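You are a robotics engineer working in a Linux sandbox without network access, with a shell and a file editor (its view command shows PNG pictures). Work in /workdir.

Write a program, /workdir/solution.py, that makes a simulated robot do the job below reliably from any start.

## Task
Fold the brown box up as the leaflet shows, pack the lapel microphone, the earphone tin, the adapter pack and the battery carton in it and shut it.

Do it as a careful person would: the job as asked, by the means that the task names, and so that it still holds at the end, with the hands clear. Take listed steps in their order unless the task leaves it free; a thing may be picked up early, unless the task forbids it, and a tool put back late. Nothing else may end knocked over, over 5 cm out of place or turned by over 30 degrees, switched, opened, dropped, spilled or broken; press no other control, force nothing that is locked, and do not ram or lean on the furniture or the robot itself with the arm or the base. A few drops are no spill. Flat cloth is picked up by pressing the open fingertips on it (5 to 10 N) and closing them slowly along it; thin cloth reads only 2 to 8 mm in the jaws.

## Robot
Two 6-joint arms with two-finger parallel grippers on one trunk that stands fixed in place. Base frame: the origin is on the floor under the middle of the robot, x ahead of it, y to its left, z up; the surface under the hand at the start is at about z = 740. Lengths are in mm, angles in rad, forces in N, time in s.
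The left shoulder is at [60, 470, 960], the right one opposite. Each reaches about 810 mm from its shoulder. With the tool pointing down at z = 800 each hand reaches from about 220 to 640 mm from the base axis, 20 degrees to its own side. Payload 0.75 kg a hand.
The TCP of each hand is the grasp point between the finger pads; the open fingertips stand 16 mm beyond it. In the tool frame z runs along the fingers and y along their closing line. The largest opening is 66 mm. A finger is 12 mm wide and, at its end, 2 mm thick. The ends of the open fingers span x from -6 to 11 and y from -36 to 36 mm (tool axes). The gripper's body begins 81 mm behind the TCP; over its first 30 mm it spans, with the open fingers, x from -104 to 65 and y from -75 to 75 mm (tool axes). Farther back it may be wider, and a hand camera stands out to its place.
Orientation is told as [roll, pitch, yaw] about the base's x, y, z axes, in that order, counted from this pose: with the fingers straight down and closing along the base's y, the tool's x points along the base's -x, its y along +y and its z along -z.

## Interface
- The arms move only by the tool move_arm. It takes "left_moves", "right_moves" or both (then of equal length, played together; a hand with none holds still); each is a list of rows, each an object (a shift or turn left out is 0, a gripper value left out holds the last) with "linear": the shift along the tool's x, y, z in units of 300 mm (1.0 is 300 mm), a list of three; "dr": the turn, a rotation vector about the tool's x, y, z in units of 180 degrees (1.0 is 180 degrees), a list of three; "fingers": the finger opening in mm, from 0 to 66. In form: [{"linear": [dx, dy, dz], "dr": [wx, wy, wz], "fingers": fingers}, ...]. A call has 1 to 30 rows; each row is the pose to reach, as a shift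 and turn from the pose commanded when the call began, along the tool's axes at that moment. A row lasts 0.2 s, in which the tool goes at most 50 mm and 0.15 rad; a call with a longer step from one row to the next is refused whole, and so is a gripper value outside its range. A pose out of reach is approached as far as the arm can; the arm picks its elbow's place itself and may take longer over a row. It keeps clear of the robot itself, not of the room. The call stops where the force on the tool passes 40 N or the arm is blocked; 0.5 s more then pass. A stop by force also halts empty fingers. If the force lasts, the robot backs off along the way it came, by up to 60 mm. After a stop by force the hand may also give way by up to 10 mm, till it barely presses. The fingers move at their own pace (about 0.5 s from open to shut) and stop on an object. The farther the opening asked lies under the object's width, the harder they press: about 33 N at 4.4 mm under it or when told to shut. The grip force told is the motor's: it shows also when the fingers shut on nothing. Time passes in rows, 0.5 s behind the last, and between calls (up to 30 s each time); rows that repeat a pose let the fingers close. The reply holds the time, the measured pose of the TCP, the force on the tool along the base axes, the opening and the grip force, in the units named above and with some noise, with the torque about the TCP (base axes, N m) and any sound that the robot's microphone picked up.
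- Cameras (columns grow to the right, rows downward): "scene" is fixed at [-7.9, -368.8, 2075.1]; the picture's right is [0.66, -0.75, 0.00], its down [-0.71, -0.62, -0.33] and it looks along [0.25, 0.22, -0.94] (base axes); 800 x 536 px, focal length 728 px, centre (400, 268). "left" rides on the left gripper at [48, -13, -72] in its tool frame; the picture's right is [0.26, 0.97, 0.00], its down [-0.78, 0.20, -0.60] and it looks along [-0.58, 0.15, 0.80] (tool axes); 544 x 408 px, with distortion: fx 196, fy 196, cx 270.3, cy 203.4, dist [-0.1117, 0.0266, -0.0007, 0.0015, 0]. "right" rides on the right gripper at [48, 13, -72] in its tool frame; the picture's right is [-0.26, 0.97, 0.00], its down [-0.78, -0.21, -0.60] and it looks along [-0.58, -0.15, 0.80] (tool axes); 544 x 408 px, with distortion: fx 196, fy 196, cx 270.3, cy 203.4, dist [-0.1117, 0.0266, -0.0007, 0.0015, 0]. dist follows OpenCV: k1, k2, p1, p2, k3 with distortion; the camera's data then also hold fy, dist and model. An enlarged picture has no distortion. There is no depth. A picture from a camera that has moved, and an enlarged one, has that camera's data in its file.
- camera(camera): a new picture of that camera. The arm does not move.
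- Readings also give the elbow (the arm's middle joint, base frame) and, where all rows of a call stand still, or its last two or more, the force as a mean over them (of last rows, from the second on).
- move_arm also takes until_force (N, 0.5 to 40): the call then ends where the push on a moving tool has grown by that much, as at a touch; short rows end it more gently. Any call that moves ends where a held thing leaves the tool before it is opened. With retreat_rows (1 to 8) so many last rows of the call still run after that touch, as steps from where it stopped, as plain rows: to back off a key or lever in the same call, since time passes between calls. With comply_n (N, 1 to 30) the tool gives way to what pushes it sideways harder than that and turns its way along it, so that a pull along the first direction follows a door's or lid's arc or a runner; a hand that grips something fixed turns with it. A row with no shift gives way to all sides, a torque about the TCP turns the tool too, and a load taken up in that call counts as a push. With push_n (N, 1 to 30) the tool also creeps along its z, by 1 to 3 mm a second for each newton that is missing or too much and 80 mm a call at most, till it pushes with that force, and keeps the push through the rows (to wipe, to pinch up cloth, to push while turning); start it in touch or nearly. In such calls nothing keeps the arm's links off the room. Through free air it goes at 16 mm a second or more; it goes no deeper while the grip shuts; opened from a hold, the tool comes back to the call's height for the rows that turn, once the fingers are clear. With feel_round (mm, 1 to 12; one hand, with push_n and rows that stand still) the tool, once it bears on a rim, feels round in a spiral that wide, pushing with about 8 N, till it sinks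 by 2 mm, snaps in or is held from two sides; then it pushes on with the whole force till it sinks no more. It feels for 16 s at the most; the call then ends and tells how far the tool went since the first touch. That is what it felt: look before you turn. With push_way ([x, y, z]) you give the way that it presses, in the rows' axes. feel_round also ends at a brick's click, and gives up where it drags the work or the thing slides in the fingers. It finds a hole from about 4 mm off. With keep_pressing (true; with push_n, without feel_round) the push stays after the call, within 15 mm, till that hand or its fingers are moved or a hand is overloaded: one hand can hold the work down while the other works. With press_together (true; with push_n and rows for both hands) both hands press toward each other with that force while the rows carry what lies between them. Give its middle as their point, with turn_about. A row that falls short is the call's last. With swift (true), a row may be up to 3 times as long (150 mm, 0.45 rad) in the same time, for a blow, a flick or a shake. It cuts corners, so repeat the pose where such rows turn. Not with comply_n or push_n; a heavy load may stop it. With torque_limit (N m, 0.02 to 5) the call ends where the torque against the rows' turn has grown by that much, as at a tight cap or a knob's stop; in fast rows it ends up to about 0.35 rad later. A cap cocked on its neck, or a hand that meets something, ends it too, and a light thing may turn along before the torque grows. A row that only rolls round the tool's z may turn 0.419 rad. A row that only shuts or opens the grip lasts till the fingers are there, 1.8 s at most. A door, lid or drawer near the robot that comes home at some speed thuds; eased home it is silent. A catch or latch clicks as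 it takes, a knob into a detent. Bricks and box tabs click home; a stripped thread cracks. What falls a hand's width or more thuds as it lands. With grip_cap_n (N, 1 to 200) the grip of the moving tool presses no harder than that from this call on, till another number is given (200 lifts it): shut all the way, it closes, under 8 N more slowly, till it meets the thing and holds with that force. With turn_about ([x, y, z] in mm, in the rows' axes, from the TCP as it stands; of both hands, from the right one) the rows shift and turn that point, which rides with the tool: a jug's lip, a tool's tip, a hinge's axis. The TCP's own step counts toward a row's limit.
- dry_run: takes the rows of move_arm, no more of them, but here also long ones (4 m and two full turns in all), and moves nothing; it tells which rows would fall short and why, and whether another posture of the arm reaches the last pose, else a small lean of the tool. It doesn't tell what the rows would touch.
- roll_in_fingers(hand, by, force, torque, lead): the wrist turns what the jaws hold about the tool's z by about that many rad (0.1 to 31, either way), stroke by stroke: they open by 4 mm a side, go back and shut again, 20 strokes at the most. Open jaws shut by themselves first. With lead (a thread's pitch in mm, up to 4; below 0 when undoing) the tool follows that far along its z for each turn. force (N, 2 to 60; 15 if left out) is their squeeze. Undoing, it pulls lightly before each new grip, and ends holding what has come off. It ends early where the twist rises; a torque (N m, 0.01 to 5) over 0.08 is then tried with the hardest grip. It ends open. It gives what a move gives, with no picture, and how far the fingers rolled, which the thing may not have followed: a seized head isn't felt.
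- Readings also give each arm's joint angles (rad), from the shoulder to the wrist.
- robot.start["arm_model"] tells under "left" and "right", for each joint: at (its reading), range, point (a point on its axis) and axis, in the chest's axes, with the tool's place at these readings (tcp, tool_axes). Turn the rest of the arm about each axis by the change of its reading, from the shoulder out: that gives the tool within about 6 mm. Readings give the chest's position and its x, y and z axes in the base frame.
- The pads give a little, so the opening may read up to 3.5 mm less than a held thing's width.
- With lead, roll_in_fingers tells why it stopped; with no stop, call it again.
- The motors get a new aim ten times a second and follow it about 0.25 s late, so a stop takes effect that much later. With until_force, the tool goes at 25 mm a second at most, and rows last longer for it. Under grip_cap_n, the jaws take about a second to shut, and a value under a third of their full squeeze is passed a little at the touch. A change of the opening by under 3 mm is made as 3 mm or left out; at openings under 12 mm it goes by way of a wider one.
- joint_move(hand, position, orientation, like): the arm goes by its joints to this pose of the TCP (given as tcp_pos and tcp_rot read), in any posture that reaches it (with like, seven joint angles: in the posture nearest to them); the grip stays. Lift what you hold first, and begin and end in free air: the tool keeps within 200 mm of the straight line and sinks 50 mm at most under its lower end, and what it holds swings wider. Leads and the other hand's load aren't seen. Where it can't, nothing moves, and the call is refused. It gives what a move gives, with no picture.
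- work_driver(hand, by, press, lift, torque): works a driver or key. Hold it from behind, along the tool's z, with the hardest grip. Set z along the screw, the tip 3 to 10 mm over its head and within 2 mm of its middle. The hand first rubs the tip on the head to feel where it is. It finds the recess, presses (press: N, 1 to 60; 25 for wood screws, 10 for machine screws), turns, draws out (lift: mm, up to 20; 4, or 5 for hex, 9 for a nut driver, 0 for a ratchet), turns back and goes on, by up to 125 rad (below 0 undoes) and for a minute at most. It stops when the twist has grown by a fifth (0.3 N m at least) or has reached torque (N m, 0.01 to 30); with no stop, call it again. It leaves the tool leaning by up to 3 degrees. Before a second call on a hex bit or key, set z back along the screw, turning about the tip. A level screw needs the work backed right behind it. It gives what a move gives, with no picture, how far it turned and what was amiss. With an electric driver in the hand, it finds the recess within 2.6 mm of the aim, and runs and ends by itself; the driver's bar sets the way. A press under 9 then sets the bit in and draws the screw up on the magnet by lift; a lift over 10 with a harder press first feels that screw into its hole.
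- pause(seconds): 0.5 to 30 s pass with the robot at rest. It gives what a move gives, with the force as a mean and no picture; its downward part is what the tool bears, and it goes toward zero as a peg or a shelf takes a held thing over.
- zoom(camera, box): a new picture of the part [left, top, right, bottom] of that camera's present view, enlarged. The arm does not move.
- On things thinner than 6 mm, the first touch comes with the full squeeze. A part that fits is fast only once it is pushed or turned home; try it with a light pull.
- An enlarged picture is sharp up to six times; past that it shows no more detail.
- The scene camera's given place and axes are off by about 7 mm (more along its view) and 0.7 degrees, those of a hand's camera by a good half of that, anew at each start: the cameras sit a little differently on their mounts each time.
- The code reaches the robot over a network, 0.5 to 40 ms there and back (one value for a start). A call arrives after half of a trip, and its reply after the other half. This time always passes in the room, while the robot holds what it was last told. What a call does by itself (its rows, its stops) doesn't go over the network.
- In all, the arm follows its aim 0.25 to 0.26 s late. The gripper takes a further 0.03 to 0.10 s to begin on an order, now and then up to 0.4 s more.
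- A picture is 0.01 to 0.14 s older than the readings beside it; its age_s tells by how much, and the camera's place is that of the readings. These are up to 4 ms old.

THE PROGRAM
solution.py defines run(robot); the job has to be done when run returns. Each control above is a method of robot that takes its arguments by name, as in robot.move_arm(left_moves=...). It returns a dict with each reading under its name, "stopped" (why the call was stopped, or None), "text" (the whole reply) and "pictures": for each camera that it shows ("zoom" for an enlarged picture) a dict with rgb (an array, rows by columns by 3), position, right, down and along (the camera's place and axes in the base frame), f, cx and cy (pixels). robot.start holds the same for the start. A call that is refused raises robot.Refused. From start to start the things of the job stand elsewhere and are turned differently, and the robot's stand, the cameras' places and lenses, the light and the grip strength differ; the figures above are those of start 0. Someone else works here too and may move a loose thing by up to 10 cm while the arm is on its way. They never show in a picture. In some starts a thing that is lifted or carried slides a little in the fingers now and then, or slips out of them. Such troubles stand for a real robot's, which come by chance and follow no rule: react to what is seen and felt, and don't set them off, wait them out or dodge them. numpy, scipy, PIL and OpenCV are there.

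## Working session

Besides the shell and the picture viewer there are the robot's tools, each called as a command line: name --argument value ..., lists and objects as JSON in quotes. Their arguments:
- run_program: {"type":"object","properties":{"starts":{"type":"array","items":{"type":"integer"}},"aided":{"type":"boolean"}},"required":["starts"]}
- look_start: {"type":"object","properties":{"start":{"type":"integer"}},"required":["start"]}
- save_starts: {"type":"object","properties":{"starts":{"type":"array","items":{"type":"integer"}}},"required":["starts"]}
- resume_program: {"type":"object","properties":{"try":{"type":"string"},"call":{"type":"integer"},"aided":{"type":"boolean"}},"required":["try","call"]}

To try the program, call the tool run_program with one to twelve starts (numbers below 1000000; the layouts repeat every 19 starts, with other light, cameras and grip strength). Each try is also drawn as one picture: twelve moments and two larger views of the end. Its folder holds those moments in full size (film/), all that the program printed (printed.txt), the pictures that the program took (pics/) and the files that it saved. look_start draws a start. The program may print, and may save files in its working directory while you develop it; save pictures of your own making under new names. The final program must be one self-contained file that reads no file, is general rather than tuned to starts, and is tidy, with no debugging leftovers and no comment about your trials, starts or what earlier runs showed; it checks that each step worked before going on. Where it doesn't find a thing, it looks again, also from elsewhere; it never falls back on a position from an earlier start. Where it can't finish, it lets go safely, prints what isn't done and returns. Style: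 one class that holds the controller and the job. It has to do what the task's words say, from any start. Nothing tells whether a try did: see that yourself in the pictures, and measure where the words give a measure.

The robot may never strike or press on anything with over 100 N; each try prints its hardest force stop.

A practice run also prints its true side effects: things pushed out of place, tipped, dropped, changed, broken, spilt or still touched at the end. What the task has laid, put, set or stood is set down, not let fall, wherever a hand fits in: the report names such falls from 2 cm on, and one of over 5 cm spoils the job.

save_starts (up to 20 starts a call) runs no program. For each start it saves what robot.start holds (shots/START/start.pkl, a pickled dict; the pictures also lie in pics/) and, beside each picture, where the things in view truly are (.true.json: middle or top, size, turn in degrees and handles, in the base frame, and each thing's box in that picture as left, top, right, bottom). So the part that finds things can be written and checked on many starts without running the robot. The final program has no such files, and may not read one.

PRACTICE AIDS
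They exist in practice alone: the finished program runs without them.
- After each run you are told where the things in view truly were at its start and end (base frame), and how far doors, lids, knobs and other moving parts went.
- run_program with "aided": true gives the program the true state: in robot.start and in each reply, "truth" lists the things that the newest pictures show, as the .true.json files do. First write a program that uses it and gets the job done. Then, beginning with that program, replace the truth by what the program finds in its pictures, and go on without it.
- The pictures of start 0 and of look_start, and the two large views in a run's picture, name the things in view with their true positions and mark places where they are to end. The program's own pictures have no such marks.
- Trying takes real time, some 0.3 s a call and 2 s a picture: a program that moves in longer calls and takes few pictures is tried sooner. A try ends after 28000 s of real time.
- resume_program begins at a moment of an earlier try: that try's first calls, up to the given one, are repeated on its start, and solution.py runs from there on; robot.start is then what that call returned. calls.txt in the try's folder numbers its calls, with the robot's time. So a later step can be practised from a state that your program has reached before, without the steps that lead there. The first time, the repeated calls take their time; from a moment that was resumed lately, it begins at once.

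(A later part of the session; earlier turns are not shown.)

```bash
cd /workdir && cat src/c_core.py
```

```text
# ---------------------------------------------------------------- the controller and the job

JOINT_STIFFNESS = np.array([90.0, 250.0, 230.0, 45.0, 140.0, 15.0]) * 1000      # N mm a rad
JOINT_ERROR = np.radians([1.2, 0.4, 0.5, 2.0, 1.5, 1.2])
MOUNT_ERROR = np.array([3.0, 3.0, 6.0, 2.5, 2.5, 2.5])
FRONT = ("front wall", "wall top", "inner wall")
LOCKED = {"front wall": 89.5, "wall top": 80.0, "inner wall": 99.0, "near side": 90.0, "far side": 90.0,
          "near front ear": 89.5, "far front ear": 89.5}
ROLL = [(62, 55, 16), (72, 66, 18), (78, 78, 20), (82, 90, 30), (84, 90, 45), (86, 90, 60), (88, 90, 75)]
PARKED = {hand: pose(aim(0, 0, 0), [300, -520 * MIRROR[hand], 1000]) for hand in HANDS}


class GiveUp(Exception):
    """A step that can't be done."""


class Upset(Exception):
    """Something is not as the step under way took it to be."""


class BoxPacker:
    def __init__(self, robot):
        self.robot = robot
        self.reply = robot.start
        self.scene = robot.start["pictures"]["scene"]
        self.scene_camera = camera_pose(self.scene)
        self.command = {h: self.read_pose(h) for h in HANDS}
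        self.wanted = {h: self.read_joints(h) for h in HANDS}
        self.trim = {h: np.zeros(3) for h in HANDS}
        self.way = {h: np.zeros(6) for h in HANDS}
        self.push = {h: np.zeros(3) for h in HANDS}
        self.zero = {h: np.zeros(6) for h in HANDS}
        self.mount = {h: inv(self.read_pose(h)) @ camera_pose(robot.start["pictures"][h]) for h in HANDS}
        self.told_mount = dict(self.mount)
        self.holder = None
        self.carrying = False
        self.sounds = ""
        self.box = None
        self.table_edge = self.leaflet = None
        self.goods = {}
        self.first_seen = {}
        self.set_down = set()
        self.angle = dict.fromkeys(FOLDS, 0.0)
        self.seen = dict(self.angle)
        self.locked = ()
        self.place = None

    # -------- readings

    def take(self, reply):
        self.reply = reply
        self.sounds += str(reply.get("heard", ""))

    def read_pose(self, hand):
        roll, pitch, yaw = self.reply[hand + "_tcp_rot"]
        return pose(rz(yaw) @ ry(pitch) @ rx(roll) @ DOWN, self.reply[hand + "_tcp_pos"])

    def read_joints(self, hand):
        told = np.delete(self.reply[hand + "_joint angles"], 2)
        finer = inverse(hand, self.read_pose(hand))
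        return finer if finer is not None and abs(finer - told).max() < 0.01 else told

    def tip(self, hand):
        """Where the fingertips truly are."""
        return forward(hand, self.read_joints(hand) + self.zero[hand]) @ TIP

    def target(self, hand):
        """Where the fingertips were last sent."""
        return forward(hand, self.wanted[hand] + self.zero[hand]) @ TIP

    def joints_for(self, hand, tip):
        q = inverse(hand, tip @ inv(TIP))
        if q is None or (q - self.zero[hand] < JOINT_LOW).any() or (q - self.zero[hand] > JOINT_HIGH).any():
            raise Upset(f"the {hand} hand can't reach {tip[:3, 3].round()}")
        return q - self.zero[hand]

    # -------- moving

    def send(self, joints, fingers=None, push=None, **options):
        """Plays lists of joint angles. Each joint is led by its lag and by what it
        takes for the fingertips to push with the force given. Openings and forces are given for
        each row or once for all; a force given once is taken up evenly."""
        count = max(len(qs) for qs in joints.values())
        forces = {}
        for hand in joints:
            force = np.asarray((push or {}).get(hand, self.push[hand]), float)
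            forces[hand] = force if force.ndim == 2 else np.linspace(self.push[hand], force, count + 1)[1:]
        if self.holder and self.holder not in joints:
            forces[self.holder] = [0, 0, self.push[self.holder][2]] - sum(forces.values()) * [1, 1, 0]
            joints = {**joints, self.holder: [self.wanted[self.holder]]}
        rows = [{} for _ in range(count)]
        for hand, qs in joints.items():
            openings = np.broadcast_to((fingers or {}).get(hand), count)
            for row, q, force, opening in zip(rows, list(qs) + [qs[-1]] * count, forces[hand], openings):
                self.way[hand] = np.clip(self.way[hand] + (q - self.wanted[hand]) / np.radians(0.1), -1, 1)
                self.wanted[hand], self.push[hand] = q, force
                lead = lag(hand, q, self.way[hand]) + force @ jacobian(hand, q) / JOINT_STIFFNESS
                row[hand] = (shift(self.trim[hand]) @ forward(hand, q + lead), opening)
        self.play(rows, options)

    def play(self, rows, options):
        """Plays rows that give a pose and an opening for each moving hand. Card that slides out of
        the jaws stops a call as a lost load does; the rows then go on."""
        while rows:
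            steps, last = [], self.command
            for i, row in enumerate(rows):
                parts = int(max(max(np.divide(apart(last[h], T), (49, 0.145))) for h, (T, _) in row.items())) + 1
                steps += [(i + (k + 1) // parts, {h: (blend(last[h], T, (k + 1) / parts), opening) for h, (T, opening) in row.items()})
                          for k in range(parts)]
                last = {h: T for h, (T, _) in row.items()}
            steps, call = steps[:20], {h + "_moves": [] for h in rows[0]}
            for _, row in steps:
                for hand, (T, opening) in row.items():
                    step = inv(self.command[hand]) @ T
                    call[hand + "_moves"].append({"linear": (step[:3, 3] / 300).tolist(), "dr": (rotvec(step[:3, :3]) / np.pi).tolist(),
                                                  **({} if opening is None else {"fingers": float(opening)})})
            self.take(self.robot.move_arm(**call, **options))
            stop = self.reply["stopped"] or ("out of reach" if "out of reach" in self.reply["text"] else "")
            if not stop:
                self.command = {**self.command, **{h: T for h, (T, _) in steps[-1][1].items()}}
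                rows = rows[steps[-1][0]:]
                continue
            self.stop_note()
            self.command = {h: self.read_pose(h) for h in HANDS}
            if "left the tool" in stop and not self.carrying:
                rows = rows[steps[int(re.search(r"row (\d+)", stop).group(1)) - 1][0]:] or rows[-1:]
                continue
            for hand in set(HANDS) - {self.holder}:
                self.wanted[hand] = self.read_joints(hand)
                self.push[hand], self.trim[hand], self.way[hand] = np.zeros(3), np.zeros(3), np.zeros(6)
            raise Upset(stop)

    def swing(self, fingers=None, **tips):
        """Takes hands to poses by the shortest turn of their joints."""
        ends = {h: self.joints_for(h, T) for h, T in tips.items()}
        self.trim.update({h: np.zeros(3) for h in tips})
        count = max(int(max(abs(q - self.wanted[h]) / [0.07, 0.07, 0.09, 0.13, 0.13, 0.14])) + 1 for h, q in ends.items())
        self.send({h: np.linspace(self.wanted[h], q, count + 1)[1:] for h, q in ends.items()}, fingers)

    def glide(self, speed=100.0, fingers=None, push=None, **paths):
        """Takes hands through poses along straight lines, at `speed` mm a second. Openings and
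        forces may be given for each pose."""
        paths = {h: [self.target(h)] + (p if isinstance(p, list) else [p]) for h, p in paths.items()}
        joints, along = {h: [] for h in paths}, []
        for i in range(len(next(iter(paths.values()))) - 1):
            gaps = [apart(p[i], p[i + 1]) for p in paths.values()]
            count = int(max(max(mm, 120 * rad) for mm, rad in gaps) / (0.2 * speed)) + 1
            along += [i + (k + 1) / count for k in range(count)]
            for h, p in paths.items():
                joints[h] += [self.joints_for(h, blend(p[i], p[i + 1], (k + 1) / count)) for k in range(count)]
        fingers = {h: spread([w[0], *w], along) if np.ndim(w) else w for h, w in (fingers or {}).items()}
        push = {h: spread([self.push[h], *f], along) if np.ndim(f) == 2 else f for h, f in (push or {}).items()}
        self.send(joints, fingers, push)

    def lean_on(self, **forces):
        """Changes the force (N, base axes) with which hands push where they are."""
        self.send({h: [self.wanted[h]] * 3 for h in forces}, push=forces)

    def settle(self, *hands, within=0.8, tries=4):
        """Corrects the command of hands in free air till they are where they were sent."""
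        for _ in range(tries):
            off = [h for h in hands if apart(self.tip(h), self.target(h))[0] > within]
            if not off:
                return
            for h in off:
                miss = (self.target(h) - self.tip(h))[:3, 3]
                turn = self.joints_for(h, shift(miss) @ self.target(h)) - self.wanted[h]
                self.way[h] = np.clip(self.way[h] + turn / np.radians(0.1), -1, 1)
                self.trim[h] = self.trim[h] + miss
            self.send({h: [self.wanted[h]] for h in off})

    def firmer(self, hand, limit, axes=1):
        """The push, up to `limit` N, that would take a hand under a load to where it was sent."""
        J, miss = jacobian(hand, self.wanted[hand]), (self.target(hand) - self.tip(hand))[:3, 3] * axes
        force = self.push[hand] + 0.9 * np.linalg.solve(J / JOINT_STIFFNESS @ J.T + 0.15 * np.eye(3), miss)
        return force * limit / max(np.linalg.norm(force), limit)

    def follow(self, hand, poses, openings=None, limit=11.0):
        """Takes a hand through poses against a load, pushing harder where it falls behind."""
        for i, T in enumerate(poses):
            self.glide(40, openings and {hand: [openings[i]]}, {hand: self.firmer(hand, limit)}, **{hand: T})
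            self.note(hand, f"f{i} {self.push[hand].round()}", self.frame)

    def insist(self, hand, limit=11.0, within=2.5, tries=3):
        """Pushes on till a hand under a load is where it was sent."""
        for _ in range(tries):
            if apart(self.tip(hand), self.target(hand))[0] > within:
                self.lean_on(**{hand: self.firmer(hand, limit)})
                self.note(hand, f"insist {self.push[hand].round()}", self.frame)

    def grip(self, hand, opening, force=200):
        """Opens or shuts the jaws; they press with `force` N at the most till the next grip."""
        self.send({hand: [self.wanted[hand]] * 3}, {hand: opening}, grip_cap_n=force)
        return self.reply[hand + "_gripper_width"]

    # -------- looking

    def look(self, hand):
        """A hand camera's picture, and the joint angles it was taken at."""
        picture = self.robot.camera(camera=hand)["pictures"][hand]
        return picture, inverse(hand, camera_pose(picture) @ inv(self.told_mount[hand]))

    def look_down(self, points, margin):
        """The scene camera's enlarged view of some points and of `margin` mm round them."""
        px = project(self.scene, self.scene_camera, points)
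        size = np.array(self.scene["rgb"].shape[1::-1])
        half = np.ptp(px, axis=0) / 2 + margin * self.scene["f"] / np.linalg.norm(points[0] - self.scene_camera[:3, 3])
        half = size * min((half / size).max(), 0.5)
        middle = np.clip((px.min(0) + px.max(0)) / 2, half, size - half)
        return self.robot.zoom(camera="scene", box=np.r_[middle - half, middle + half].tolist())["pictures"]["zoom"]

    def box_corners(self, angles=None):
        return on_slabs(slab_motions(self.box, angles or self.angle), slab_points()[0])

    def evidence(self, picture, camera):
        """What in a picture speaks for card. The table's edge and the leaflet's drawings are brown as well."""
        x, y = at_height(camera, rays_of(picture, camera, np.indices(picture["rgb"].shape[1::-1]).T + 0.5), TABLE).transpose(2, 0, 1)
        inward = x - self.table_edge[0] - self.table_edge[1] * y
        plain = (abs(inward) > 12) & (x < self.leaflet[0] + self.leaflet[1] * y)
        arms = [shape for h in HANDS for shape in arm_shapes(h, self.read_joints(h) + self.zero[h])]
        return card_evidence(picture["rgb"], plain, inward < -12, covered(picture, camera, arms if camera is self.scene_camera else []))

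    def check_box(self):
        """Makes sure that the box is still where it was last seen."""
        picture = self.look_down(self.box_corners(), 40)
        box, _ = fit_box(picture, self.scene_camera, self.evidence(picture, self.scene_camera), self.box, [self.angle], [])
        self.check_note(picture, box)
        if np.greater(apart(box, self.box), (8, 0.07)).any():
            raise Upset("the box has moved")

    def see(self, *outcomes):
        """Finds the box's pose and fold angles anew. They may be as last seen, as the step since
        then meant them to be, or as in another of its possible outcomes."""
        guesses = [dict(self.angle), self.seen] + [{**self.angle, **outcome} for outcome in outcomes]
        loose = [fold for fold in FOLDS if fold not in self.locked and any(abs(guess[fold]) > 1.5 for guess in guesses)]
        results = []
        for margin, folds in ((50, loose), (50, loose), (200, loose), (50, FOLDS), (None, FOLDS)):
            if margin:
                picture, camera = self.look_down(np.concatenate([self.box_corners(guess) for guess in guesses]), margin), self.scene_camera
            else:
                picture, camera = self.look_from("right", carry(self.box, [0, 30, 0]), 300)
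                self.park()
            evidence = self.evidence(picture, camera)
            box, angle = fit_box(picture, camera, evidence, self.box, guesses, folds)
            moved = apart(box, self.box)[0]
            results.append((misfit(picture, camera, evidence, box, angle) + (moved > 200), box, angle))
            self.see_note(picture, camera, guesses, *results[-1])
            self.box = box if moved <= 200 else self.box
            if moved < 40 and results[-1][0] < 0.04:
                break
        wrong, self.box, self.seen = min(results[::-1], key=lambda result: round(result[0] / 0.04 - 0.5))
        self.angle.update(self.seen)
        if wrong > 0.25:
            raise GiveUp("making out the box")

    def look_from(self, hand, place, distance, style=(15, 0, 0)):
        """A hand camera's picture of a place that the fingers point at, and the camera's pose."""
        self.swing(fingers={hand: 66}, **{hand: self.within_reach(hand, pose(aim(*style), place) @ shift([0, 0, -distance]))})
        return self.look_now(hand)

    def look_now(self, hand):
        picture, q = self.look(hand)
        return picture, forward(hand, q + self.zero[hand]) @ self.mount[hand]

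    def find_blank(self):
        """Looks for the flat blank with the scene camera and, unless that shows it clearly, with the hands'."""
        self.swing(fingers={h: 66 for h in HANDS}, **PARKED)
        found = [search_blank(self.robot.camera(camera="scene")["pictures"]["scene"], self.scene_camera)]
        for hand in HANDS if found[0][1] < 0.6 else ():
            found.append(search_blank(*self.look_from(hand, [430, -100 * MIRROR[hand], TABLE], 260)))
            self.park()
        self.box, match = max(found, key=lambda f: f[1])
        print("blank", self.box[:3, 3], np.degrees(yaw_of(self.box)), match)
        return match > 0.3

    def calibrate(self):
        """Looks at the flat blank with all cameras and works out where it lies, where the cameras
        truly sit and by how much each joint's reading is off. Tells whether the views agree."""
        def from_the_scene():
            coarse = inv(self.box) @ self.scene_camera
            fit = fit_rim(self.look_down(self.box_corners(), 50), coarse, 0.3)
            print("scene fit", bool(fit))
            return inv(fit[0] if fit else coarse)

        before, views, bounds = from_the_scene(), [], {}
        spots = {"left": [(-90, 60, 110, 20, -40, -40), (-60, 170, 80, 5, -40, 35), (-40, 60, 120, 20, -80, -120),
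                          (-80, 0, 70, 30, -30, -80), (-70, 230, 130, 15, -100, -60), (-110, 110, 130, 25, 0, 10)],
                 "right": [(-90, -70, 110, 20, 40, 40), (-70, -110, 80, 10, 40, -30), (-30, -90, 120, 20, 80, 120),
                           (-80, 0, 70, 35, 30, 80), (-60, -170, 130, 15, 90, 60), (-120, -60, 130, 25, 10, -10)]}
        for hand in HANDS:
            pictures = []
            for x, y, z, lean, heading, roll in spots[hand]:
                self.swing(**{hand: self.within_reach(hand, pose(aim(lean, heading, roll), carry(self.box, [x, y, z])))})
                picture, q = self.look(hand)
                pictures.append(picture)
                fit = fit_rim(picture, inv(self.box) @ forward(hand, q) @ self.told_mount[hand])
                print(hand, None if fit is None else np.sqrt(fit[1].diagonal()).max().round(1), end="; ")
                if fit is not None:
                    views.append((hand, q, fit[0], np.linalg.cholesky(np.linalg.inv(fit[1] + 0.3 * np.eye(6))).T))
            bounds[hand] = (pictures[0], fingertip_bounds(pictures, self.told_mount[hand]))
            self.park(hand)
        after = from_the_scene()
        print("scene", np.round(apart(before, after), 3))
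        if np.greater(apart(before, after), (4, 0.02)).any():
            return False

        def unpack(x):
            box = pose(rz(x[2] / 200) @ self.box[:3, :3], self.box[:3, 3] + [x[0], x[1], 0])
            zero = {h: x[3 + 12 * i:9 + 12 * i] * JOINT_ERROR for i, h in enumerate(HANDS)}
            mount = {h: self.told_mount[h] @ nudged(np.eye(4), x[9 + 12 * i:15 + 12 * i] * MOUNT_ERROR)
                     for i, h in enumerate(HANDS)}
            return box, zero, mount

        def misses(x):
            box, zero, mount = unpack(x)
            out = [x[:3] / 20, x[3:]]
            for hand, q, seen, weight in views:
                T = inv(box) @ forward(hand, q + zero[hand]) @ mount[hand]
                out.append(weight @ np.r_[T[:3, 3] - seen[:3, 3], 200 * rotvec(T[:3, :3] @ seen[:3, :3].T)])
            for hand, (picture, found) in bounds.items():
                for end, (ways, reach) in zip(FINGER_ENDS, found):
                    out.append((project(picture, mount[hand], end) @ ways.T).max(0) - reach)
            return np.concatenate(out)

        fit = least_squares(misses, np.zeros(27), loss="soft_l1", f_scale=2.0)
        print("\ncal rms", fit.fun[27:-20].std().round(2), "fingers", fit.fun[-20:].round(1), "box", unpack(fit.x)[0][:3, 3], np.degrees(yaw_of(unpack(fit.x)[0])).round(2))
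        if min(sum(view[0] == hand for view in views) for hand in HANDS) < 3 or np.median(abs(fit.fun)) > 2:
            return False
        self.box, self.zero, self.mount = unpack(fit.x)
        print({h: np.degrees(z).round(1) for h, z in self.zero.items()}, (fit.x[9:15] * MOUNT_ERROR).round(1), (fit.x[21:27] * MOUNT_ERROR).round(1), np.median(abs(fit.fun)).round(2))
        self.scene_camera = self.box @ inv(after)
        self.table_edge, self.leaflet = free_strip(self.robot.camera(camera="scene")["pictures"]["scene"], self.scene_camera, self.box)
        return True

    def within_reach(self, hand, tip):
        """The pose, leant away from the shoulder if it would else need a nearly straight arm."""
        out = tip[:3, 3] - SHOULDER[hand]
        more = rotmat(np.radians(1) * unit([out[1], -out[0], 0]))
        for _ in range(45):
            if np.linalg.norm(carry(tip, [0, 0, -WRIST_TO_TCP - TIP[2, 3]]) - SHOULDER[hand]) < 580:
                break
            tip = pose(more @ tip[:3, :3], tip[:3, 3])
        return tip
```

```bash
cd /workdir && cat src/d_fold.py
```

```text
    # -------- holding the blank

    def crease(self, panel, along=0.0):
        """A crease's frame in the room, as the panel it hangs on stands now."""
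        return self.box @ folded(self.angle)[PANELS[panel][0]] @ crease_of(panel) @ shift([0, along, 0])

    def room(self, tip):
        """How far a hand's body is from the table, the robot's stand and the leaflet, which leans back."""
        x, y, z = carry(tip, HAND).T
        foot, slope = self.leaflet
        return min((z - TABLE).min(), np.maximum(x - STAND[0], z - STAND[1]).min(), (foot + slope * y + 0.55 * (z - TABLE) - x).min())

    def easiest(self, hand, plan, choices):
        """The first choice for which the arm goes comfortably and clear through all the plan's poses."""
        margins = []
        for choice in choices:
            margins.append(min(min(ease(hand, T), self.room(T) - 10) for T in plan(choice)))
            if margins[-1] >= 0:
                break
        print("  easiest", hand, choices[int(np.argmax(margins))], np.round(max(margins), 1))
        return choices[int(np.argmax(margins))]

    def on_card(self, x, y, lean, heading, roll=0, z=CARD):
        """Pose with the lowest corner of the shut fingertips at a place of the box frame."""
        R = aim(lean, heading, heading + roll)
        return self.box @ pose(R, [x, y, z]) @ shift([HALF_TIP, 2, 0] * np.clip(10 * R[2], -1, 1))

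    def press(self, force, **tips):
        """Sets shut fingertips down on the card and presses it on the table."""
        self.swing(fingers={h: 0 for h in tips}, **{h: shift([0, 0, 110]) @ T for h, T in tips.items()})
        self.check_box()
        self.glide(**{h: shift([0, 0, 10]) @ T for h, T in tips.items()})
        self.glide(speed=25, **tips)
        self.lean_on(**{h: [0, 0, -force] for h in tips})
        self.check_box()

    def hold(self, hand, x, y, lean, heading, roll=0, force=12):
        """One hand holds the box down while the other works."""
        def plan(style):
            return [shift([0, 0, z]) @ self.on_card(x, y, *style, roll) for z in (0, 110)]

        styles = [(lean + more, heading - turn * np.sign(heading)) for more in (0, 2, 4, 6) for turn in (0, 8)]
        self.press(force, **{hand: plan(self.easiest(hand, plan, styles))[0]})
        self.holder = hand

    def let_go(self, *hands):
        """Lifts hands off the box, once the others are out of the way, and parks them."""
        for other in set(HANDS) - set(hands):
            self.park(other)
        self.holder = None
        self.lean_on(**{h: [0, 0, 0] for h in hands})
        self.glide(**{h: shift([0, 0, 110]) @ self.target(h) for h in hands})
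        self.park()

    def park(self, *hands):
        self.swing(**{h: PARKED[h] for h in hands or HANDS})

    def slide(self, goal, weight):
        """Slides the box to a pose with one hand on its lid and one on its floor, each pressing with
        `weight` N. It goes in short steps, as a fingertip that falls behind wedges itself on the table."""
        motion, tips = goal @ inv(self.box), {}
        for hand, x, y, heading, roll in [("left", 0, 250, -120, 0), ("right", -30, -10, 75, 180)]:
            def plan(lean):
                return [shift([0, 0, z]) @ M @ self.on_card(x, y, lean, heading, roll) for M in (np.eye(4), motion) for z in (0, 110)]

            tips[hand] = plan(self.easiest(hand, plan, range(12, 40, 3)))[0]
        self.press(weight, **tips)
        tips = {h: shift((self.tip(h) - T)[:3, 3] * [1, 1, 0]) @ T for h, T in tips.items()}
        ways = {h: (motion @ T - T)[:3, 3] for h, T in tips.items()}
        self.lean_on(**{h: weight * (0.6 * way / (np.linalg.norm(way) + 2) - [0, 0, 1]) for h, way in ways.items()})
        for f in np.linspace(0, 1, int(max(map(np.linalg.norm, ways.values())) / 12) + 2)[1:]:
            self.glide(speed=40, **{h: blend(self.box, goal, f) @ inv(self.box) @ T for h, T in tips.items()})
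            self.note("left", f"slid {self.push['left'].round()}"), self.note("right", f"slid {self.push['right'].round()}")
            for _ in range(1 if f < 1 else 3):
                if max(np.linalg.norm((self.tip(h) - self.target(h))[:2, 3]) for h in HANDS) > 3:
                    self.lean_on(**{h: [*self.firmer(h, weight + 8, [1, 1, 0])[:2], -weight] for h in HANDS})
        self.box = goal
        self.let_go(*HANDS)

    # -------- folding

    def jaws(self, frame, side, tilt, skew):
        """Tool axes with the jaws across a crease: `side` (1 or -1) says which finger is the outer
        one, `tilt` leans the fingers toward the free edge and `skew` along the crease (degrees)."""
        upright = np.column_stack([[0, side, 0], [side, 0, 0], [0, 0, -1]])
        return frame[:3, :3] @ ry(-np.radians(tilt)) @ rx(np.radians(skew)) @ upright

    def finger_at(self, frame, side, tilt, skew, out, up, offset):
        """Pose with the lower corner of a fingertip, `offset` mm outward of the jaws' middle, at a
        place across a crease."""
        R = self.jaws(frame, side, tilt, skew)
        return pose(R, carry(frame, [out, 0, up])) @ shift([np.sign(R[2, 0]) * HALF_TIP * min(abs(skew) / 3, 1), -side * offset, 0])

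    def astride(self, frame, side, skew, inner, outer):
        """Pose and opening with the inner and the outer fingertip at places (out, up) across a crease."""
        out, up = np.subtract(outer, inner)
        opening = np.hypot(out, up)
        return self.finger_at(frame, side, np.degrees(np.arctan2(up, out)), skew, *inner, -opening / 2), opening

    def prise(self, hand, frame, width, squeeze, upto=37, back=12.5, inward=5, clinch=0):
        """Raises a flat panel: one fingertip presses behind the crease, the other grips the panel's
        edge, and the hand rolls over the first; `clinch` is a harder squeeze for the end. Tells
        whether the edge stayed in the jaws."""
        def rolled(angle, style):
            side, first, last = style
            a = np.radians(angle)
            edge = (width * np.cos(a), width * np.sin(a) - CARD / 2 + 0.3) if angle else (66 - back, -CARD / 2 + 0.3)
            return self.astride(frame, side, first + (last - first) * angle / upto, (-back, CARD / 2), edge)[0]

        skews = range(-40, 41, 10)
        styles = sorted(((side, a, b) for side in (1, -1) for a in skews for b in skews),
                        key=lambda k: 2 * abs(k[1]) + abs(k[1] - k[2]) + 8 * self.turned_in(hand, rolled(0, (k[0], 0, 0))))
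        style = self.easiest(hand, lambda k: [shift([0, 0, 70]) @ rolled(0, k)] + [rolled(a, k) for a in np.linspace(0, upto, 6)], styles)
        start, poses = rolled(0, style), [rolled(a, style) for a in np.arange(upto, 0, -4)[::-1]]
        toward_shoulder = frame[:2, 0] @ unit(start[:2, 3] - SHOULDER[hand][:2]) > 0.3     # such a roll takes weight off the fingertip
        self.swing(fingers={hand: 66}, **{hand: shift([0, 0, 70]) @ start})
        self.glide(**{hand: shift([0, 0, 9]) @ start})
        self.glide(speed=15, **{hand: shift([0, 0, 3]) @ start})
        self.settle(hand)
        self.glide(speed=15, **{hand: start})
        self.lean_on(**{hand: [0, 0, -12]})
        self.grip(hand, width - 14, squeeze)
        self.lean_on(**{hand: [0, 0, -16] - inward * frame[:3, 0]})
        self.note(hand, f"shut {self.reply[hand + '_wrist_force']}", frame)
        self.glide(speed=30, push={hand: [self.push[hand] - [0, 0, 6 * toward_shoulder]] * (len(poses) - 1) + [self.push[hand]]}, **{hand: poses})
        self.note(hand, f"rolled {self.reply[hand + '_wrist_force']}", frame)
        if clinch:
            self.grip(hand, width - 14, clinch)
            self.note(hand, "clinched", frame)
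        self.wait(7)
        opening = self.reply[hand + "_gripper_width"]
        self.send({hand: [self.wanted[hand]] * 2}, {hand: min(opening + 7, 66)}, {hand: [[0, 0, -5], [0, 0, 0]]})
        self.note(hand, "open", frame)
        self.glide(**{hand: shift([0, 0, 80]) @ self.target(hand)})
        self.grip(hand, 66)
        return opening > width - 12

    def turned_in(self, hand, tip):
        """How much a hand's small camera faces away from its own shoulder, from -1 to 1."""
        return tip[:3, 0] @ unit(tip[:3, 3] - SHOULDER[hand])

    def standing(self, panel, angles):
        """A panel's frame in the room (as its crease's, but turned with it) if some folds were at these angles."""
        return self.box @ folded({**self.angle, **angles})[panel] @ crease_of(panel)

    def behind(self, panel, angles, R, finger, out, along):
        """Where the tip of a finger (1 or -1) is when it lies `out` and `along` from a panel's
        crease and the finger touches the panel's outside; R holds the tool's axes."""
        frame = self.standing(panel, angles)
        points = (FINGER * [1, finger, 1]) @ R.T @ frame[:3, :3] + [out, along, 0]
        corners = carry(inv(crease_of(panel)), [(x, y, 0) for x, y in PANELS[panel][3]])
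        over = (points[:, 0] <= corners[:, 0].max()) & (points[:, 1] >= corners[:, 1].min()) & (points[:, 1] <= corners[:, 1].max())
        return carry(frame, [out, along, -CARD / 2 - points[over, 2].max(initial=0)])

    def wait(self, seconds):
        self.take(self.robot.pause(seconds=seconds))

    def under(self, crease, panel, angles, R, finger, overlap):
        """Where the tip of a finger (1 or -1) is when it touches a raised panel from outside,
        `overlap` mm from the free edge; R holds the tool's axes."""
        root, _, edge = face = carry(inv(crease) @ self.standing(panel, angles), [[f * width_of(panel), 0, -CARD / 2] for f in (0, 0.5, 1)])
        points = (FINGER * [1, finger, 1]) @ R.T @ crease[:3, :3]
        low = max(edge[2] - overlap * (1 if edge[0] > root[0] else unit(edge - root)[2]), 1.0)
        up = low - points[:, 2].min()
        points = points[up + points[:, 2] < max(edge[2], low) + 1.5]
        return carry(crease, [(np.interp(up + points[:, 2], face[:, 2], face[:, 0]) - points[:, 0]).max(), 0, up])

    def hook(self, hand, crease, panel, stages, styles, seconds, force=11):
        """Gets the outer fingertip under a raised panel's edge, takes the panel through stages of
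        fold angles, holds it at the last and lets it come back."""
        gap = carry(inv(crease) @ self.standing(panel, stages[0]), [width_of(panel), 0, -CARD / 2])[2]

        def hooked(stage, style):
            side, first, skew = style
            R = self.jaws(crease, side, np.interp(sum(stage.values()), [30, 90], [first, -15]), skew)
            overlap = np.interp(sum(stage.values()), [30, 65], [min(gap - 1, 16), 16])
            return pose(R, self.under(crease, panel, stage, R, side, overlap)) @ shift([0, -33 * side, 0])

        def path(style):
            poses = [hooked(stage, style) for stage in stages]
            beside = shift(9 * crease[:3, 0]) @ poses[0]
            bite = [shift(-d * crease[:3, 0]) @ T for d, T in zip((2, 2.5, 2), poses)]
            return [shift([0, 0, 80]) @ beside, beside] + bite + poses[3:]

        above, beside, *poses = path(self.easiest(hand, path, styles))
        self.swing(fingers={hand: 66}, **{hand: above})
        self.glide(**{hand: shift([0, 0, 5]) @ beside})
        self.glide(speed=15, **{hand: beside})
        self.settle(hand, tries=2)
        self.note(hand, "beside", crease)
        self.frame = crease
        self.follow(hand, poses)
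        self.insist(hand, force, 2.0, 5)
        self.wait(seconds)
        self.note(hand, "held", crease)
        back = [T for T, stage in zip(poses, stages) if sum(stage.values()) > 0.45 * sum(stages[-1].values())][::-1]
        self.glide(speed=60, push={hand: [0, 0, 0]}, **{hand: back + [shift(8 * crease[:3, 0]) @ back[-1]]})
        self.note(hand, "back", crease)
        self.glide(**{hand: shift([0, 0, 80]) @ self.target(hand)})

    def fold_over(self, panel, along, upto, styles):
        """Takes a raised panel so far over that it comes back to the angle wanted."""
        start = self.angle[panel] if self.angle[panel] > 36 else 13.0
        stages = [{panel: a} for a in (start, start + 10, *np.arange(upto, start + 18, -16)[::-1])]
        self.hook("left", self.crease(panel, along), panel, stages, styles, 8, 22)
        self.angle[panel] = 0.63 * (upto - 9)

    def fold_ear(self, end, which, upto=146):
        """Sweeps an ear in with the outer fingertip, then takes it on with the inner one and
        squeezes it toward its side."""
        panel, side, hand = f"{end} {which} ear", end + " side", "right" if which == "front" else "left"
        wall, start, outer = self.standing(side, {}), self.angle[panel], ENDS[end] * -MIRROR[hand]
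        up = np.sign(self.crease(panel)[2, 1])
        outward, away = self.crease(side)[:3, 0], self.crease(panel)[:3, 0]

        def sweeping(angle, style):
            """Low at first and rising, or the side would lean in and the ear dig into the card under it."""
            R = self.jaws(self.crease(side), outer, *style)
            height = max(-15, 44 * np.sin(np.radians(style[0])) - 16) + np.interp(angle, [0, 50], [0, 9])
            return pose(R, self.behind(panel, {panel: angle}, R, outer, 42, up * height)) @ shift([0, -22 * outer, 0])

        def squeezing(angle, style):
            """The hand's pose and opening."""
            R = self.jaws(self.crease(side), outer, *style)
            inner = self.behind(panel, {panel: angle}, R, -outer, 40, -7 * up)
            to_wall = (inner - self.behind(side, {}, R, outer, 22, 0)) @ wall[:3, 2] / -(outer * R[:, 1] @ wall[:3, 2])
            opening = np.clip(to_wall + np.interp(angle, [100, 125], [14, 0]), 0, 66)
            return pose(R, inner) @ shift([0, outer * opening / 2, 0]), opening

        styles = [(tilt, -outer * skew) for tilt in (0, 6, 12, 18, 24, 30) for skew in (28, 34, 40)]
        first = self.easiest(hand, lambda k: [shift([0, 0, 70] + 16 * outward) @ sweeping(start, k), sweeping(45, k), sweeping(100, k)], styles)
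        second = self.easiest(hand, lambda k: [squeezing(a, k)[0] for a in (35, 90, upto)], styles)
        beside = shift(16 * outward) @ sweeping(start, first)
        self.swing(fingers={hand: 44}, **{hand: shift([0, 0, 70]) @ beside})
        self.glide(**{hand: beside})
        self.settle(hand)
        self.note(hand, "behind")
        self.glide(speed=40, **{hand: [sweeping(a, first) for a in np.linspace(start, 50, 7)]})
        self.note(hand, "50")
        self.glide(speed=40, **{hand: [sweeping(a, first) for a in np.linspace(60, 100, 5)]})
        self.note(hand, "swept")
        self.check_box()
        again, opening = squeezing(35, second)
        self.glide(**{hand: [shift(35 * away) @ sweeping(60, first)]})
        self.glide(fingers={hand: opening}, **{hand: [shift(25 * away) @ again, again]})
        self.note(hand, "again")
        poses, openings = zip(*[squeezing(a, second) for a in np.linspace(40, upto, 12)])
        self.glide(speed=40, fingers={hand: openings}, **{hand: list(poses)})
        self.note(hand, f"squeezed {openings[-1]:.1f}")
        self.wait(10)
        self.note(hand, "held")
        poses, openings = zip(*[squeezing(a, second) for a in np.linspace(upto - 12, 65, 6)])
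        self.glide(speed=60, fingers={hand: openings}, **{hand: list(poses)})
        self.note(hand, "back")
        self.glide(**{hand: shift([0, 0, 70]) @ self.target(hand)})
        self.angle[panel] = 86.0

    def either_way(self, hand, frame, skews):
        """Ways to set the jaws across a crease, first those with the small camera toward the shoulder."""
        sides = sorted((1, -1), key=lambda side: self.turned_in(hand, pose(self.jaws(frame, side, 0, 0), frame[:3, 3])))
        return [(side, skew) for skew in skews for side in sides]

    def feel_table(self, hand):
        """Lets the fingertips sink on the table just under them. Gives how much higher than their aim they stay."""
        self.lean_on(**{hand: [0, 0, -10]})
        self.note(hand, "table", self.frame)
        return self.tip(hand)[2, 3] - self.target(hand)[2, 3]

    def raise_front_wall(self):
        """Takes the front wall up against the ears by its raised edge, then pushes on close above
        the wall top, so that the crease under that gives and not the one over it."""
        hand, crease, flat = "right", self.crease("front wall", -40), self.angle["front wall"] < 12
        rest = np.array([0, 1, 5] if flat else [self.angle[p] for p in FRONT])
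        rising = [] if flat else [(rest, 24)]
        rising += [([a, rest[1] + b, rest[2] + b], out) for a, b, out in
                   [(10, 4, 35), (22, 6, 31), (42, 6, 24), (66, 6, 20), (90, 6, 18)] if a > rest[0] + 1]
        bending = [((90, top, 22), out) for top, out in [(20, 18), (40, 17), (60, 15), (80, 12)]]

        def pushing(stage, out, style):
            side, tilt, skew = style
            R = self.jaws(crease, side, tilt, skew)
            return pose(R, self.behind("inner wall", dict(zip(FRONT, stage)), R, side, out, -40)) @ shift([0, -33 * side, 0])

        styles = [(side, tilt, skew) for tilt in (-40, -34) for side, skew in self.either_way(hand, crease, (0, 10, -10, 20))]
        style = self.easiest(hand, lambda k: [pushing(*stage, k) for stage in rising + bending], styles)
        poses = [pushing(*stage, style) for stage in rising + bending]
        beside = self.finger_at(crease, *style, 113, 4, 33) if flat else shift(24 * crease[:3, 0]) @ poses[0]
        self.swing(fingers={hand: 66}, **{hand: shift([0, 0, 60]) @ beside})
        self.glide(**{hand: shift([0, 0, 5]) @ beside})
        self.glide(speed=15, **{hand: beside})
        self.frame = crease
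        if flat:
            beside = shift([0, 0, self.feel_table(hand) + 2]) @ beside
            self.glide(speed=15, push={hand: [0, 0, 0]}, **{hand: [shift([0, 0, 4]) @ beside, beside]})
            self.settle(hand, tries=3)
            self.note(hand, "beside", crease)
            self.follow(hand, [shift([0, 0, z] - inward * crease[:3, 0]) @ beside for inward, z in ((7, 0), (14, 0), (16, 5), (23, 10))])
        self.follow(hand, poses[:len(rising)])
        for T in poses[len(rising):]:
            self.follow(hand, [T], limit=22)
            self.insist(hand, 22, 4.0)
        self.wait(6)
        self.note(hand, "held", crease)
        self.glide(speed=60, push={hand: [0, 0, 0]}, **{hand: [shift([0, 0, 15] + 15 * crease[:3, 0]) @ poses[-1], shift([0, 0, 25] + 70 * crease[:3, 0]) @ poses[-1]]})
        self.note(hand, "back", crease)
        self.angle.update(zip(FRONT, (51, 43, 13)))

    def roll_front_wall(self):
        """One fingertip rolls the inner wall over the ears while the other backs the front wall.
        An inner wall that is curled already has to clear the ears first."""
        hand, crease = "right", self.crease("front wall", -50)

        def outside(panel, angles, out):
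            return carry(inv(crease) @ self.standing(panel, angles), [out, 0, -CARD / 2])[::2]

        def rolling(front, top, inner, style):
            """The hand's pose and opening. With no angle for the inner wall it keeps off that."""
            side, skew = style
            R, angles = self.jaws(crease, side, -38, skew), dict(zip(FRONT, (front, top, inner or 0)))
            if inner is None:
                return pose(R, self.behind("front wall", angles, R, side, 32, -50)) @ shift([0, -side * 33, 0]), 66
            if top + inner < 90 or front <= 70:
                return pose(R, self.behind("inner wall", angles, R, -side, 33, -50)) @ shift([0, side * 25, 0]), 50
            return self.astride(crease, side, skew, outside("inner wall", angles, np.interp(top + inner, [90, 180], [35, 31])),
                                outside("front wall", angles, np.interp(top + inner, [90, 180], [30, 18])))

        rest = np.array([self.angle[p] for p in FRONT])
        if rest[0] > 78:
            stages = [(90, 90, 40)]
        elif rest[1:].sum() > 88:
            stages = [(a, 0, None) for a in (48, 60, 70, 80, 89)] + [(89, 60, 45), (89, 65, 55), (89, 78, 62), (89, 88, 75)]
        else:
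            stages = [rest] + [np.maximum(rest, stage) for stage in ROLL if sum(stage) > rest.sum() + 8]
        style = self.easiest(hand, lambda k: [rolling(*stage, k)[0] for stage in stages], self.either_way(hand, crease, (10, 5, 0, 15, -10, 20, -20)))
        poses, openings = zip(*[rolling(*stage, style) for stage in stages])
        aside = crease[:3, 0] * (0.65 if rest[0] > 78 else 1)
        self.swing(fingers={hand: openings[0]}, **{hand: shift(32 * aside + [0, 0, 45]) @ poses[0]})
        self.glide(**{hand: shift(12 * aside) @ poses[0]})
        self.note(hand, "before", crease)
        self.frame = crease
        self.follow(hand, poses, openings)
        self.seat_tabs(hand, crease, style[0])

    def seat_tabs(self, hand, crease, side):
        """The jaws squeeze the rolled wall just above the floor, where alone its tabs don't jam on
        their way to the slots; the inner finger then draws them down."""
        low, openings = zip(*[self.astride(crease, side, 18, (-w, 4), (1.4, 4)) for w in (27, 20, 14, 8)])
        self.glide(speed=30, fingers={hand: 28}, push={hand: [0, 0, 0]}, **{hand: shift([0, 0, 18]) @ low[0]})
        for _ in range(3):
            self.follow(hand, low[:1], openings[:1])
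            self.insist(hand, 11, 1.5)
            self.follow(hand, low[1:], openings[1:])
            self.grip(hand, 0)
            self.note(hand, "shut", crease)
            for lift in (4, 8, 11):
                if self.reply[hand + "_gripper_width"] > 9.5:
                    self.glide(speed=15, **{hand: shift([0, 0, lift]) @ low[-1]})
                    self.note(hand, f"up {lift}", crease)
            for tilt in (0, 6, 12):
                if "click" not in self.sounds:
                    self.glide(speed=15, **{hand: shift([0, 0, -2]) @ self.finger_at(crease, side, tilt, 18, -3.3, 4, 0)})
                    self.note(hand, f"down {tilt}", crease)
            self.wait(3)
            self.note(hand, "held", crease)
            self.glide(speed=40, fingers={hand: 28}, push={hand: [0, 0, 0]}, **{hand: shift([0, 0, 4]) @ low[1]})
            self.note(hand, "open", crease)
            if "click" in self.sounds:
                break
        self.angle.update({p: LOCKED[p] for p in FRONT})
        self.glide(fingers={hand: 44}, **{hand: shift([0, 0, 90]) @ low[1]})
```

```bash
cd /workdir && cat src/e_goods.py src/e_lid.py
```

```text
    # -------- the goods

    def find(self, name):
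        """Looks for a thing with the scene camera and, unless that shows it clearly, with the right
        hand's: first near where it was or in front of the box, then all over the table."""
        near = self.goods[name][:3, 3] if name in self.goods else carry(self.box, [0, -220, 10])
        for reach in (330, 330, 900):
            picture = self.look_down(np.array([near, carry(self.box, [0, 0, 10])]), reach - 100)
            found = find_thing(picture, self.scene_camera, GOODS[name], near, reach)
            self.find_note(name, picture, self.scene_camera, found)
            if found and found[0] < 0.8:
                self.goods[name] = found[1]
            elif not self.guarded(partial(self.study, name, found[1][:3, 3] if found else near)):
                continue
            self.first_seen.setdefault(name, self.goods[name])
            return
        raise GiveUp(f"the {name} is nowhere to be seen")

    def study(self, name, near):
        """Looks at a thing from several sides, as it may lean on something or lie on its side. Tells
        whether it was seen."""
        thing, views = GOODS[name], []
        for distance, style in ((170, (15, 0, 0)), (130, (20, 90, 90)), (130, (25, 60, -70)), (260, (10, 0, 30))):
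            if distance > 200 and len(views) > 1:
                break
            picture, camera = self.look_from("right", np.r_[near[:2], TABLE + 20], distance, style)
            found = find_thing(picture, camera, thing, near)
            self.find_note(name, picture, camera, found)
            if found:
                views.append(found)
                near = found[1][:3, 3]
        self.swing(right=self.within_reach("right", shift([0, 0, 60]) @ self.target("right")))
        self.park()
        if not views:
            return False
        planes, start = np.concatenate([view[2] for view in views]), min(views, key=lambda view: view[0])[1]
        tips = [rx(0.6), rx(-0.6), ry(0.6), ry(-0.6), rx(np.pi / 2), ry(np.pi / 2)]
        tipped = min((fit_thing(thing, planes, start @ pose(R, [0, 0, 12]), range(6)) for R in tips), key=lambda fit: fit[0])
        flat = fit_thing(thing, planes, start, (0, 1, 5))
        self.goods[name] = flat[1] if flat[0] < tipped[0] + 0.35 else tipped[1]
        print("  study", name, round(flat[0], 2), round(tipped[0], 2), (inv(self.box) @ self.goods[name])[:3].round(2).tolist())
        return True

    def inside(self, name):
        return (abs(carry(inv(self.box), self.goods[name][:3, 3])) < [82, 76, 29]).all()

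    def wall_gap(self, tip, opening):
        """How far the fingers stay from the tray's walls."""
        fingers = np.concatenate([(FINGER[::5] + [0, opening / 2, 0]) * [1, s, 1] for s in (1, -1)])
        x, y, z = carry(inv(self.box) @ tip, fingers).T
        return np.maximum(abs(np.maximum(abs(x) - 96, np.maximum(y - 88, -88 - y))) - 4, z - 51).min()

    def grasp(self, name):
        """How to take a thing as it lies to its place in the box or, if it doesn't lie flat, back to
        where it was: the fingertips' poses at both ends, and the thing's width between them."""
        thing, G = GOODS[name], self.goods[name]
        frame, width = jaws_frame(thing, G)
        if lies_flat(G):
            there = self.box @ shift([*thing.spot, CARD + thing.size[2] / 2])
        else:
            up = frame[:3, :3].T @ G[:3, 2] * np.sign(G[2, 2])
            there = pose(rotmat(unit([up[1], -up[0], 0]) * min(np.arccos(up[2]), 0.65)), self.first_seen[name][:3, 3])
            there[2, 3] += FOOT + 2 - carry(there @ inv(frame) @ G, body(thing, True))[:, 2].min()

        def ends(style):
            lean, out, flip = style
            R = ry(-np.radians(out)) @ rx(np.radians(lean)) @ rz(flip * np.pi / 2) @ DOWN
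            return [T @ pose(R, [0, 6 * np.tan(np.radians(lean)), -3]) for T in (frame, there)]

        outs = (0, 4, 8, 12, -6, 18, -12, -18) if width != thing.size[2] else (0, 15, -15, 30, -30)
        styles = [(lean, out, flip) for out in outs for lean in (*range(0, 40, 4), *range(-6, -40, -6)) for flip in (1, -1)]
        styles.sort(key=lambda k: max(2 - min(self.wall_gap(T, width + 12) for T in ends(k)), 0) // 2)
        return *ends(self.easiest("right", lambda k: [shift([0, 0, z]) @ T for T in ends(k) for z in (0, 65)], styles)), width

    def approach(self, name):
        """Brings the right hand over a thing and makes sure by its camera how that lies. Gives the grasp."""
        studied = not lies_flat(self.goods[name])
        for _ in range(4):
            pick = self.grasp(name)[0]
            self.swing(fingers={"right": 66}, right=self.within_reach("right", shift([0, 0, 20]) @ pick @ shift([0, 0, -75])))
            if studied:
                return self.grasp(name)
            picture, camera = self.look_now("right")
            found = find_thing(picture, camera, GOODS[name], pick[:3, 3])
            self.find_note(name, picture, camera, found)
            if found and found[0] < 0.9:
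                moved, self.goods[name] = apart(found[1], self.goods[name])[0], found[1]
                if moved < 25:
                    return self.grasp(name)
            else:
                self.swing(right=self.within_reach("right", shift([0, 0, 60]) @ self.target("right")))
                studied = self.study(name, (found[1] if found else pick)[:3, 3])
                if not studied:
                    break
        raise Upset(f"the {name} is not where it seemed to be")

    def fetch(self, name):
        """Picks a thing up and sets it down as its grasp says, going low till it has to cross a wall."""
        def above(T, z):
            return shift([0, 0, z]) @ T

        self.set_down.discard(name)
        pick, place, width = self.approach(name)
        flat, gate = lies_flat(self.goods[name]), 110 + GOODS[name].size[1] / 2
        self.swing(fingers={"right": min(width + 18, 66)}, right=above(pick, 65))
        self.glide(right=above(pick, 24))
        self.settle("right")
        self.glide(speed=40, right=pick)
        self.note("right", "at " + name)
        if self.tip("right")[2, 3] > pick[2, 3] + 7:
            raise Upset(f"a finger has come down on the {name}")
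        self.settle("right", tries=1)
        if abs(self.grip("right", 0, 25) - width + 1) > 6:
            raise Upset(f"the jaws have missed the {name}")
        way = [above(pick, 64), above(place, 64)]
        if flat and carry(inv(self.box), pick[:3, 3])[1] < -gate:
            before = shift((-gate - GOODS[name].spot[1]) * self.box[:3, 1]) @ place
            way = [above(pick, 28), above(before, 30), above(before, 64), way[-1]]
        self.carrying = True
        try:
            self.glide(speed=80, right=way[:-1])
            self.check_box()
            self.glide(speed=80, right=[way[-1], above(place, 14)])
            self.settle("right", tries=2)
            self.glide(speed=20, right=above(place, -1))
        except Upset:
            if self.grip("right", 0, 25) < width - 7:
                raise
            if apart(self.tip("right"), place)[0] > 18:
                self.glide(right=above(self.target("right"), max(pick[2, 3] + 64 - self.target("right")[2, 3], 0)))
                self.glide(speed=60, right=[above(pick, 64), above(pick, 1)])
                raise
        finally:
            self.carrying = False
        self.note("right", "down")
        if flat and self.reply["right_gripper_width"] > width - 7:
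            self.set_down.add(name)
        self.grip("right", min(width + 10, 66))
        self.goods[name] = place @ inv(pick) @ self.goods[name]
        self.glide(right=above(place, 75))
        self.park()

    # -------- the lid

    def lift_lid(self, upto=46):
        """Takes the near wing by its faces and lifts the lid and the back wall off the table."""
        hand = "left"

        def pinching(angle, style):
            place = carry(self.standing("near wing", {"back wall": angle}), [24, -18, 0])
            return pose(self.box[:3, :3] @ aim(*style), place)

        angles = np.linspace(self.angle["back wall"], upto, 8)
        style = self.easiest(hand, lambda k: [pinching(a, k) for a in angles], [(lean, 0, roll) for lean in (0, 6) for roll in (90, -90)])
        poses = [pinching(a, style) for a in angles]
        self.swing(fingers={hand: 30}, **{hand: shift([0, 0, 70]) @ poses[0]})
        self.glide(**{hand: poses[0]})
        self.settle(hand)
        self.grip(hand, 0, 12)
        self.note(hand, "pinched")
        for T in poses[1:]:
            self.glide(speed=60, **{hand: T})
            self.note(hand, "up")
        self.wait(5)
        self.glide(speed=60, **{hand: poses[:2:-1]})
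        self.grip(hand, 30, 12)
        self.note(hand, "open")
        self.glide(**{hand: shift([0, 0, 90]) @ poses[3]})
        self.grip(hand, 66)

    def pushing(self, panel, angles, lean, out):
        """Pose with both open fingertips on a panel's outside. A lean above 0 is the left hand's, from behind the box."""
        R = self.box[:3, :3] @ aim(lean, -90, -90 * np.sign(lean))
        return pose(R, self.behind(panel, angles, R, 1, out, 0))

    def push_lid(self, upto):
        """The left hand takes the back wall up and the lid over to an angle. Gives the poses it went through."""
        back, lid = self.angle["back wall"], self.angle["lid"]
        stages = [(a, lid) for a in np.linspace(back, 90, 6)] + [(90, a) for a in np.arange(upto, lid, -10)[::-1]]
        poses = [self.pushing("lid", {"back wall": b, "lid": a}, np.interp(a + b, [70, 154], [62, 54]), np.interp(a, [20, 64], [150, 95]))
                 for b, a in stages]
        behind = shift(-70 * poses[0][:3, 2]) @ poses[0]
        self.swing(fingers={"left": 66}, left=shift([0, 0, 70]) @ behind)
        self.glide(left=[shift([0, 0, -6]) @ T for T in (behind, poses[0])])
        self.glide(speed=80, left=poses)
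        return poses

    def back_up(self, hand, wall):
        """Sets both open fingertips against a wall's outside, so that the box can't slide that way."""
        stop = self.pushing(wall, {wall: 90}, -42 * MIRROR[hand], 34)
        away = self.crease(wall)[:3, 0]
        self.glide(fingers={hand: 66}, **{hand: [shift(35 * away + [0, 0, 60]) @ stop, shift(12 * away) @ stop]})
        self.settle(hand)
        self.glide(speed=20, **{hand: stop})
        self.note(hand, "stop")

    def shut(self):
        crease = self.crease("front wall")

        def outside(panel, angles, out):
            return carry(inv(crease) @ self.standing(panel, angles), [out, 0, -CARD / 2])[::2]

        def tucking(lid, flap, side):
            """The right hand's pose and opening with one fingertip on the lid and one on the flap."""
            angles = {"back wall": 89, "lid": lid, "flap": flap}
            return self.astride(crease, side, 0, outside("lid", angles, 144), outside("flap", angles, np.interp(lid, [70, 80], [27, 20])))

        rest = self.angle["flap"]
        stages = [(62, rest - 12), (62, rest), (62, 75), (62, 90), (62, 102), (63, 112), (67, 112), (71, 111), (75, 108), (79, 103)]
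        side = self.easiest("right", lambda k: [tucking(*stage, k)[0] for stage in stages], [k for k, _ in self.either_way("right", crease, [0])])
        poses, openings = zip(*[tucking(*stage, side) for stage in stages])
        self.swing(right=shift([0, -40, 90]) @ self.pushing("front wall", {}, -42, 34))
        self.check_box()
        self.back_up("right", "front wall")
        self.push_lid(62)
        self.note("left", "over")
        self.angle.update({"back wall": 90.0, "lid": 62.0})
        before = shift(45 * crease[:3, 0] + [0, 0, 30]) @ poses[0]
        self.glide(right=shift(50 * crease[:3, 0] + [0, 0, 50]) @ self.target("right"))
        self.swing(right=before)
        self.glide(fingers={"right": openings[0]}, right=shift([0, 0, 18]) @ poses[0])
        self.settle("right")
        self.glide(speed=30, right=poses[0])
        self.note("right", "on lid")
        self.glide(left=shift(-60 * crease[:3, 0] + [0, 0, 25]) @ self.target("left"))
        self.back_up("left", "back wall")
        self.frame = None
        self.follow("right", poses[1:6], openings[1:6], limit=8)
        self.insist("right", 8, 1.5)
        self.follow("right", poses[6:], openings[6:], limit=8)
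        pressing = [(80, -28, 38), (80.5, -22, 45), (81, -10, 52), (82, 2, 56), (84, 12, 58), (88, 12, 58), (91.5, 12, 58)]
        poses = [self.finger_at(crease, side, tilt, 0, *outside("lid", {"back wall": 89, "lid": lid}, 144), -opening / 2) for lid, tilt, opening in pressing]
        self.follow("right", poses, [opening for *_, opening in pressing], limit=8)
        self.insist("right", 12, 1.5)
        self.note("right", "pressed")
        self.wait(5)
        self.glide(left=shift(-20 * crease[:3, 0]) @ self.target("left"))
        self.angle.update({"back wall": 88.0, "lid": 92.0, "flap": 87.0})
        self.let_go(*HANDS)
```

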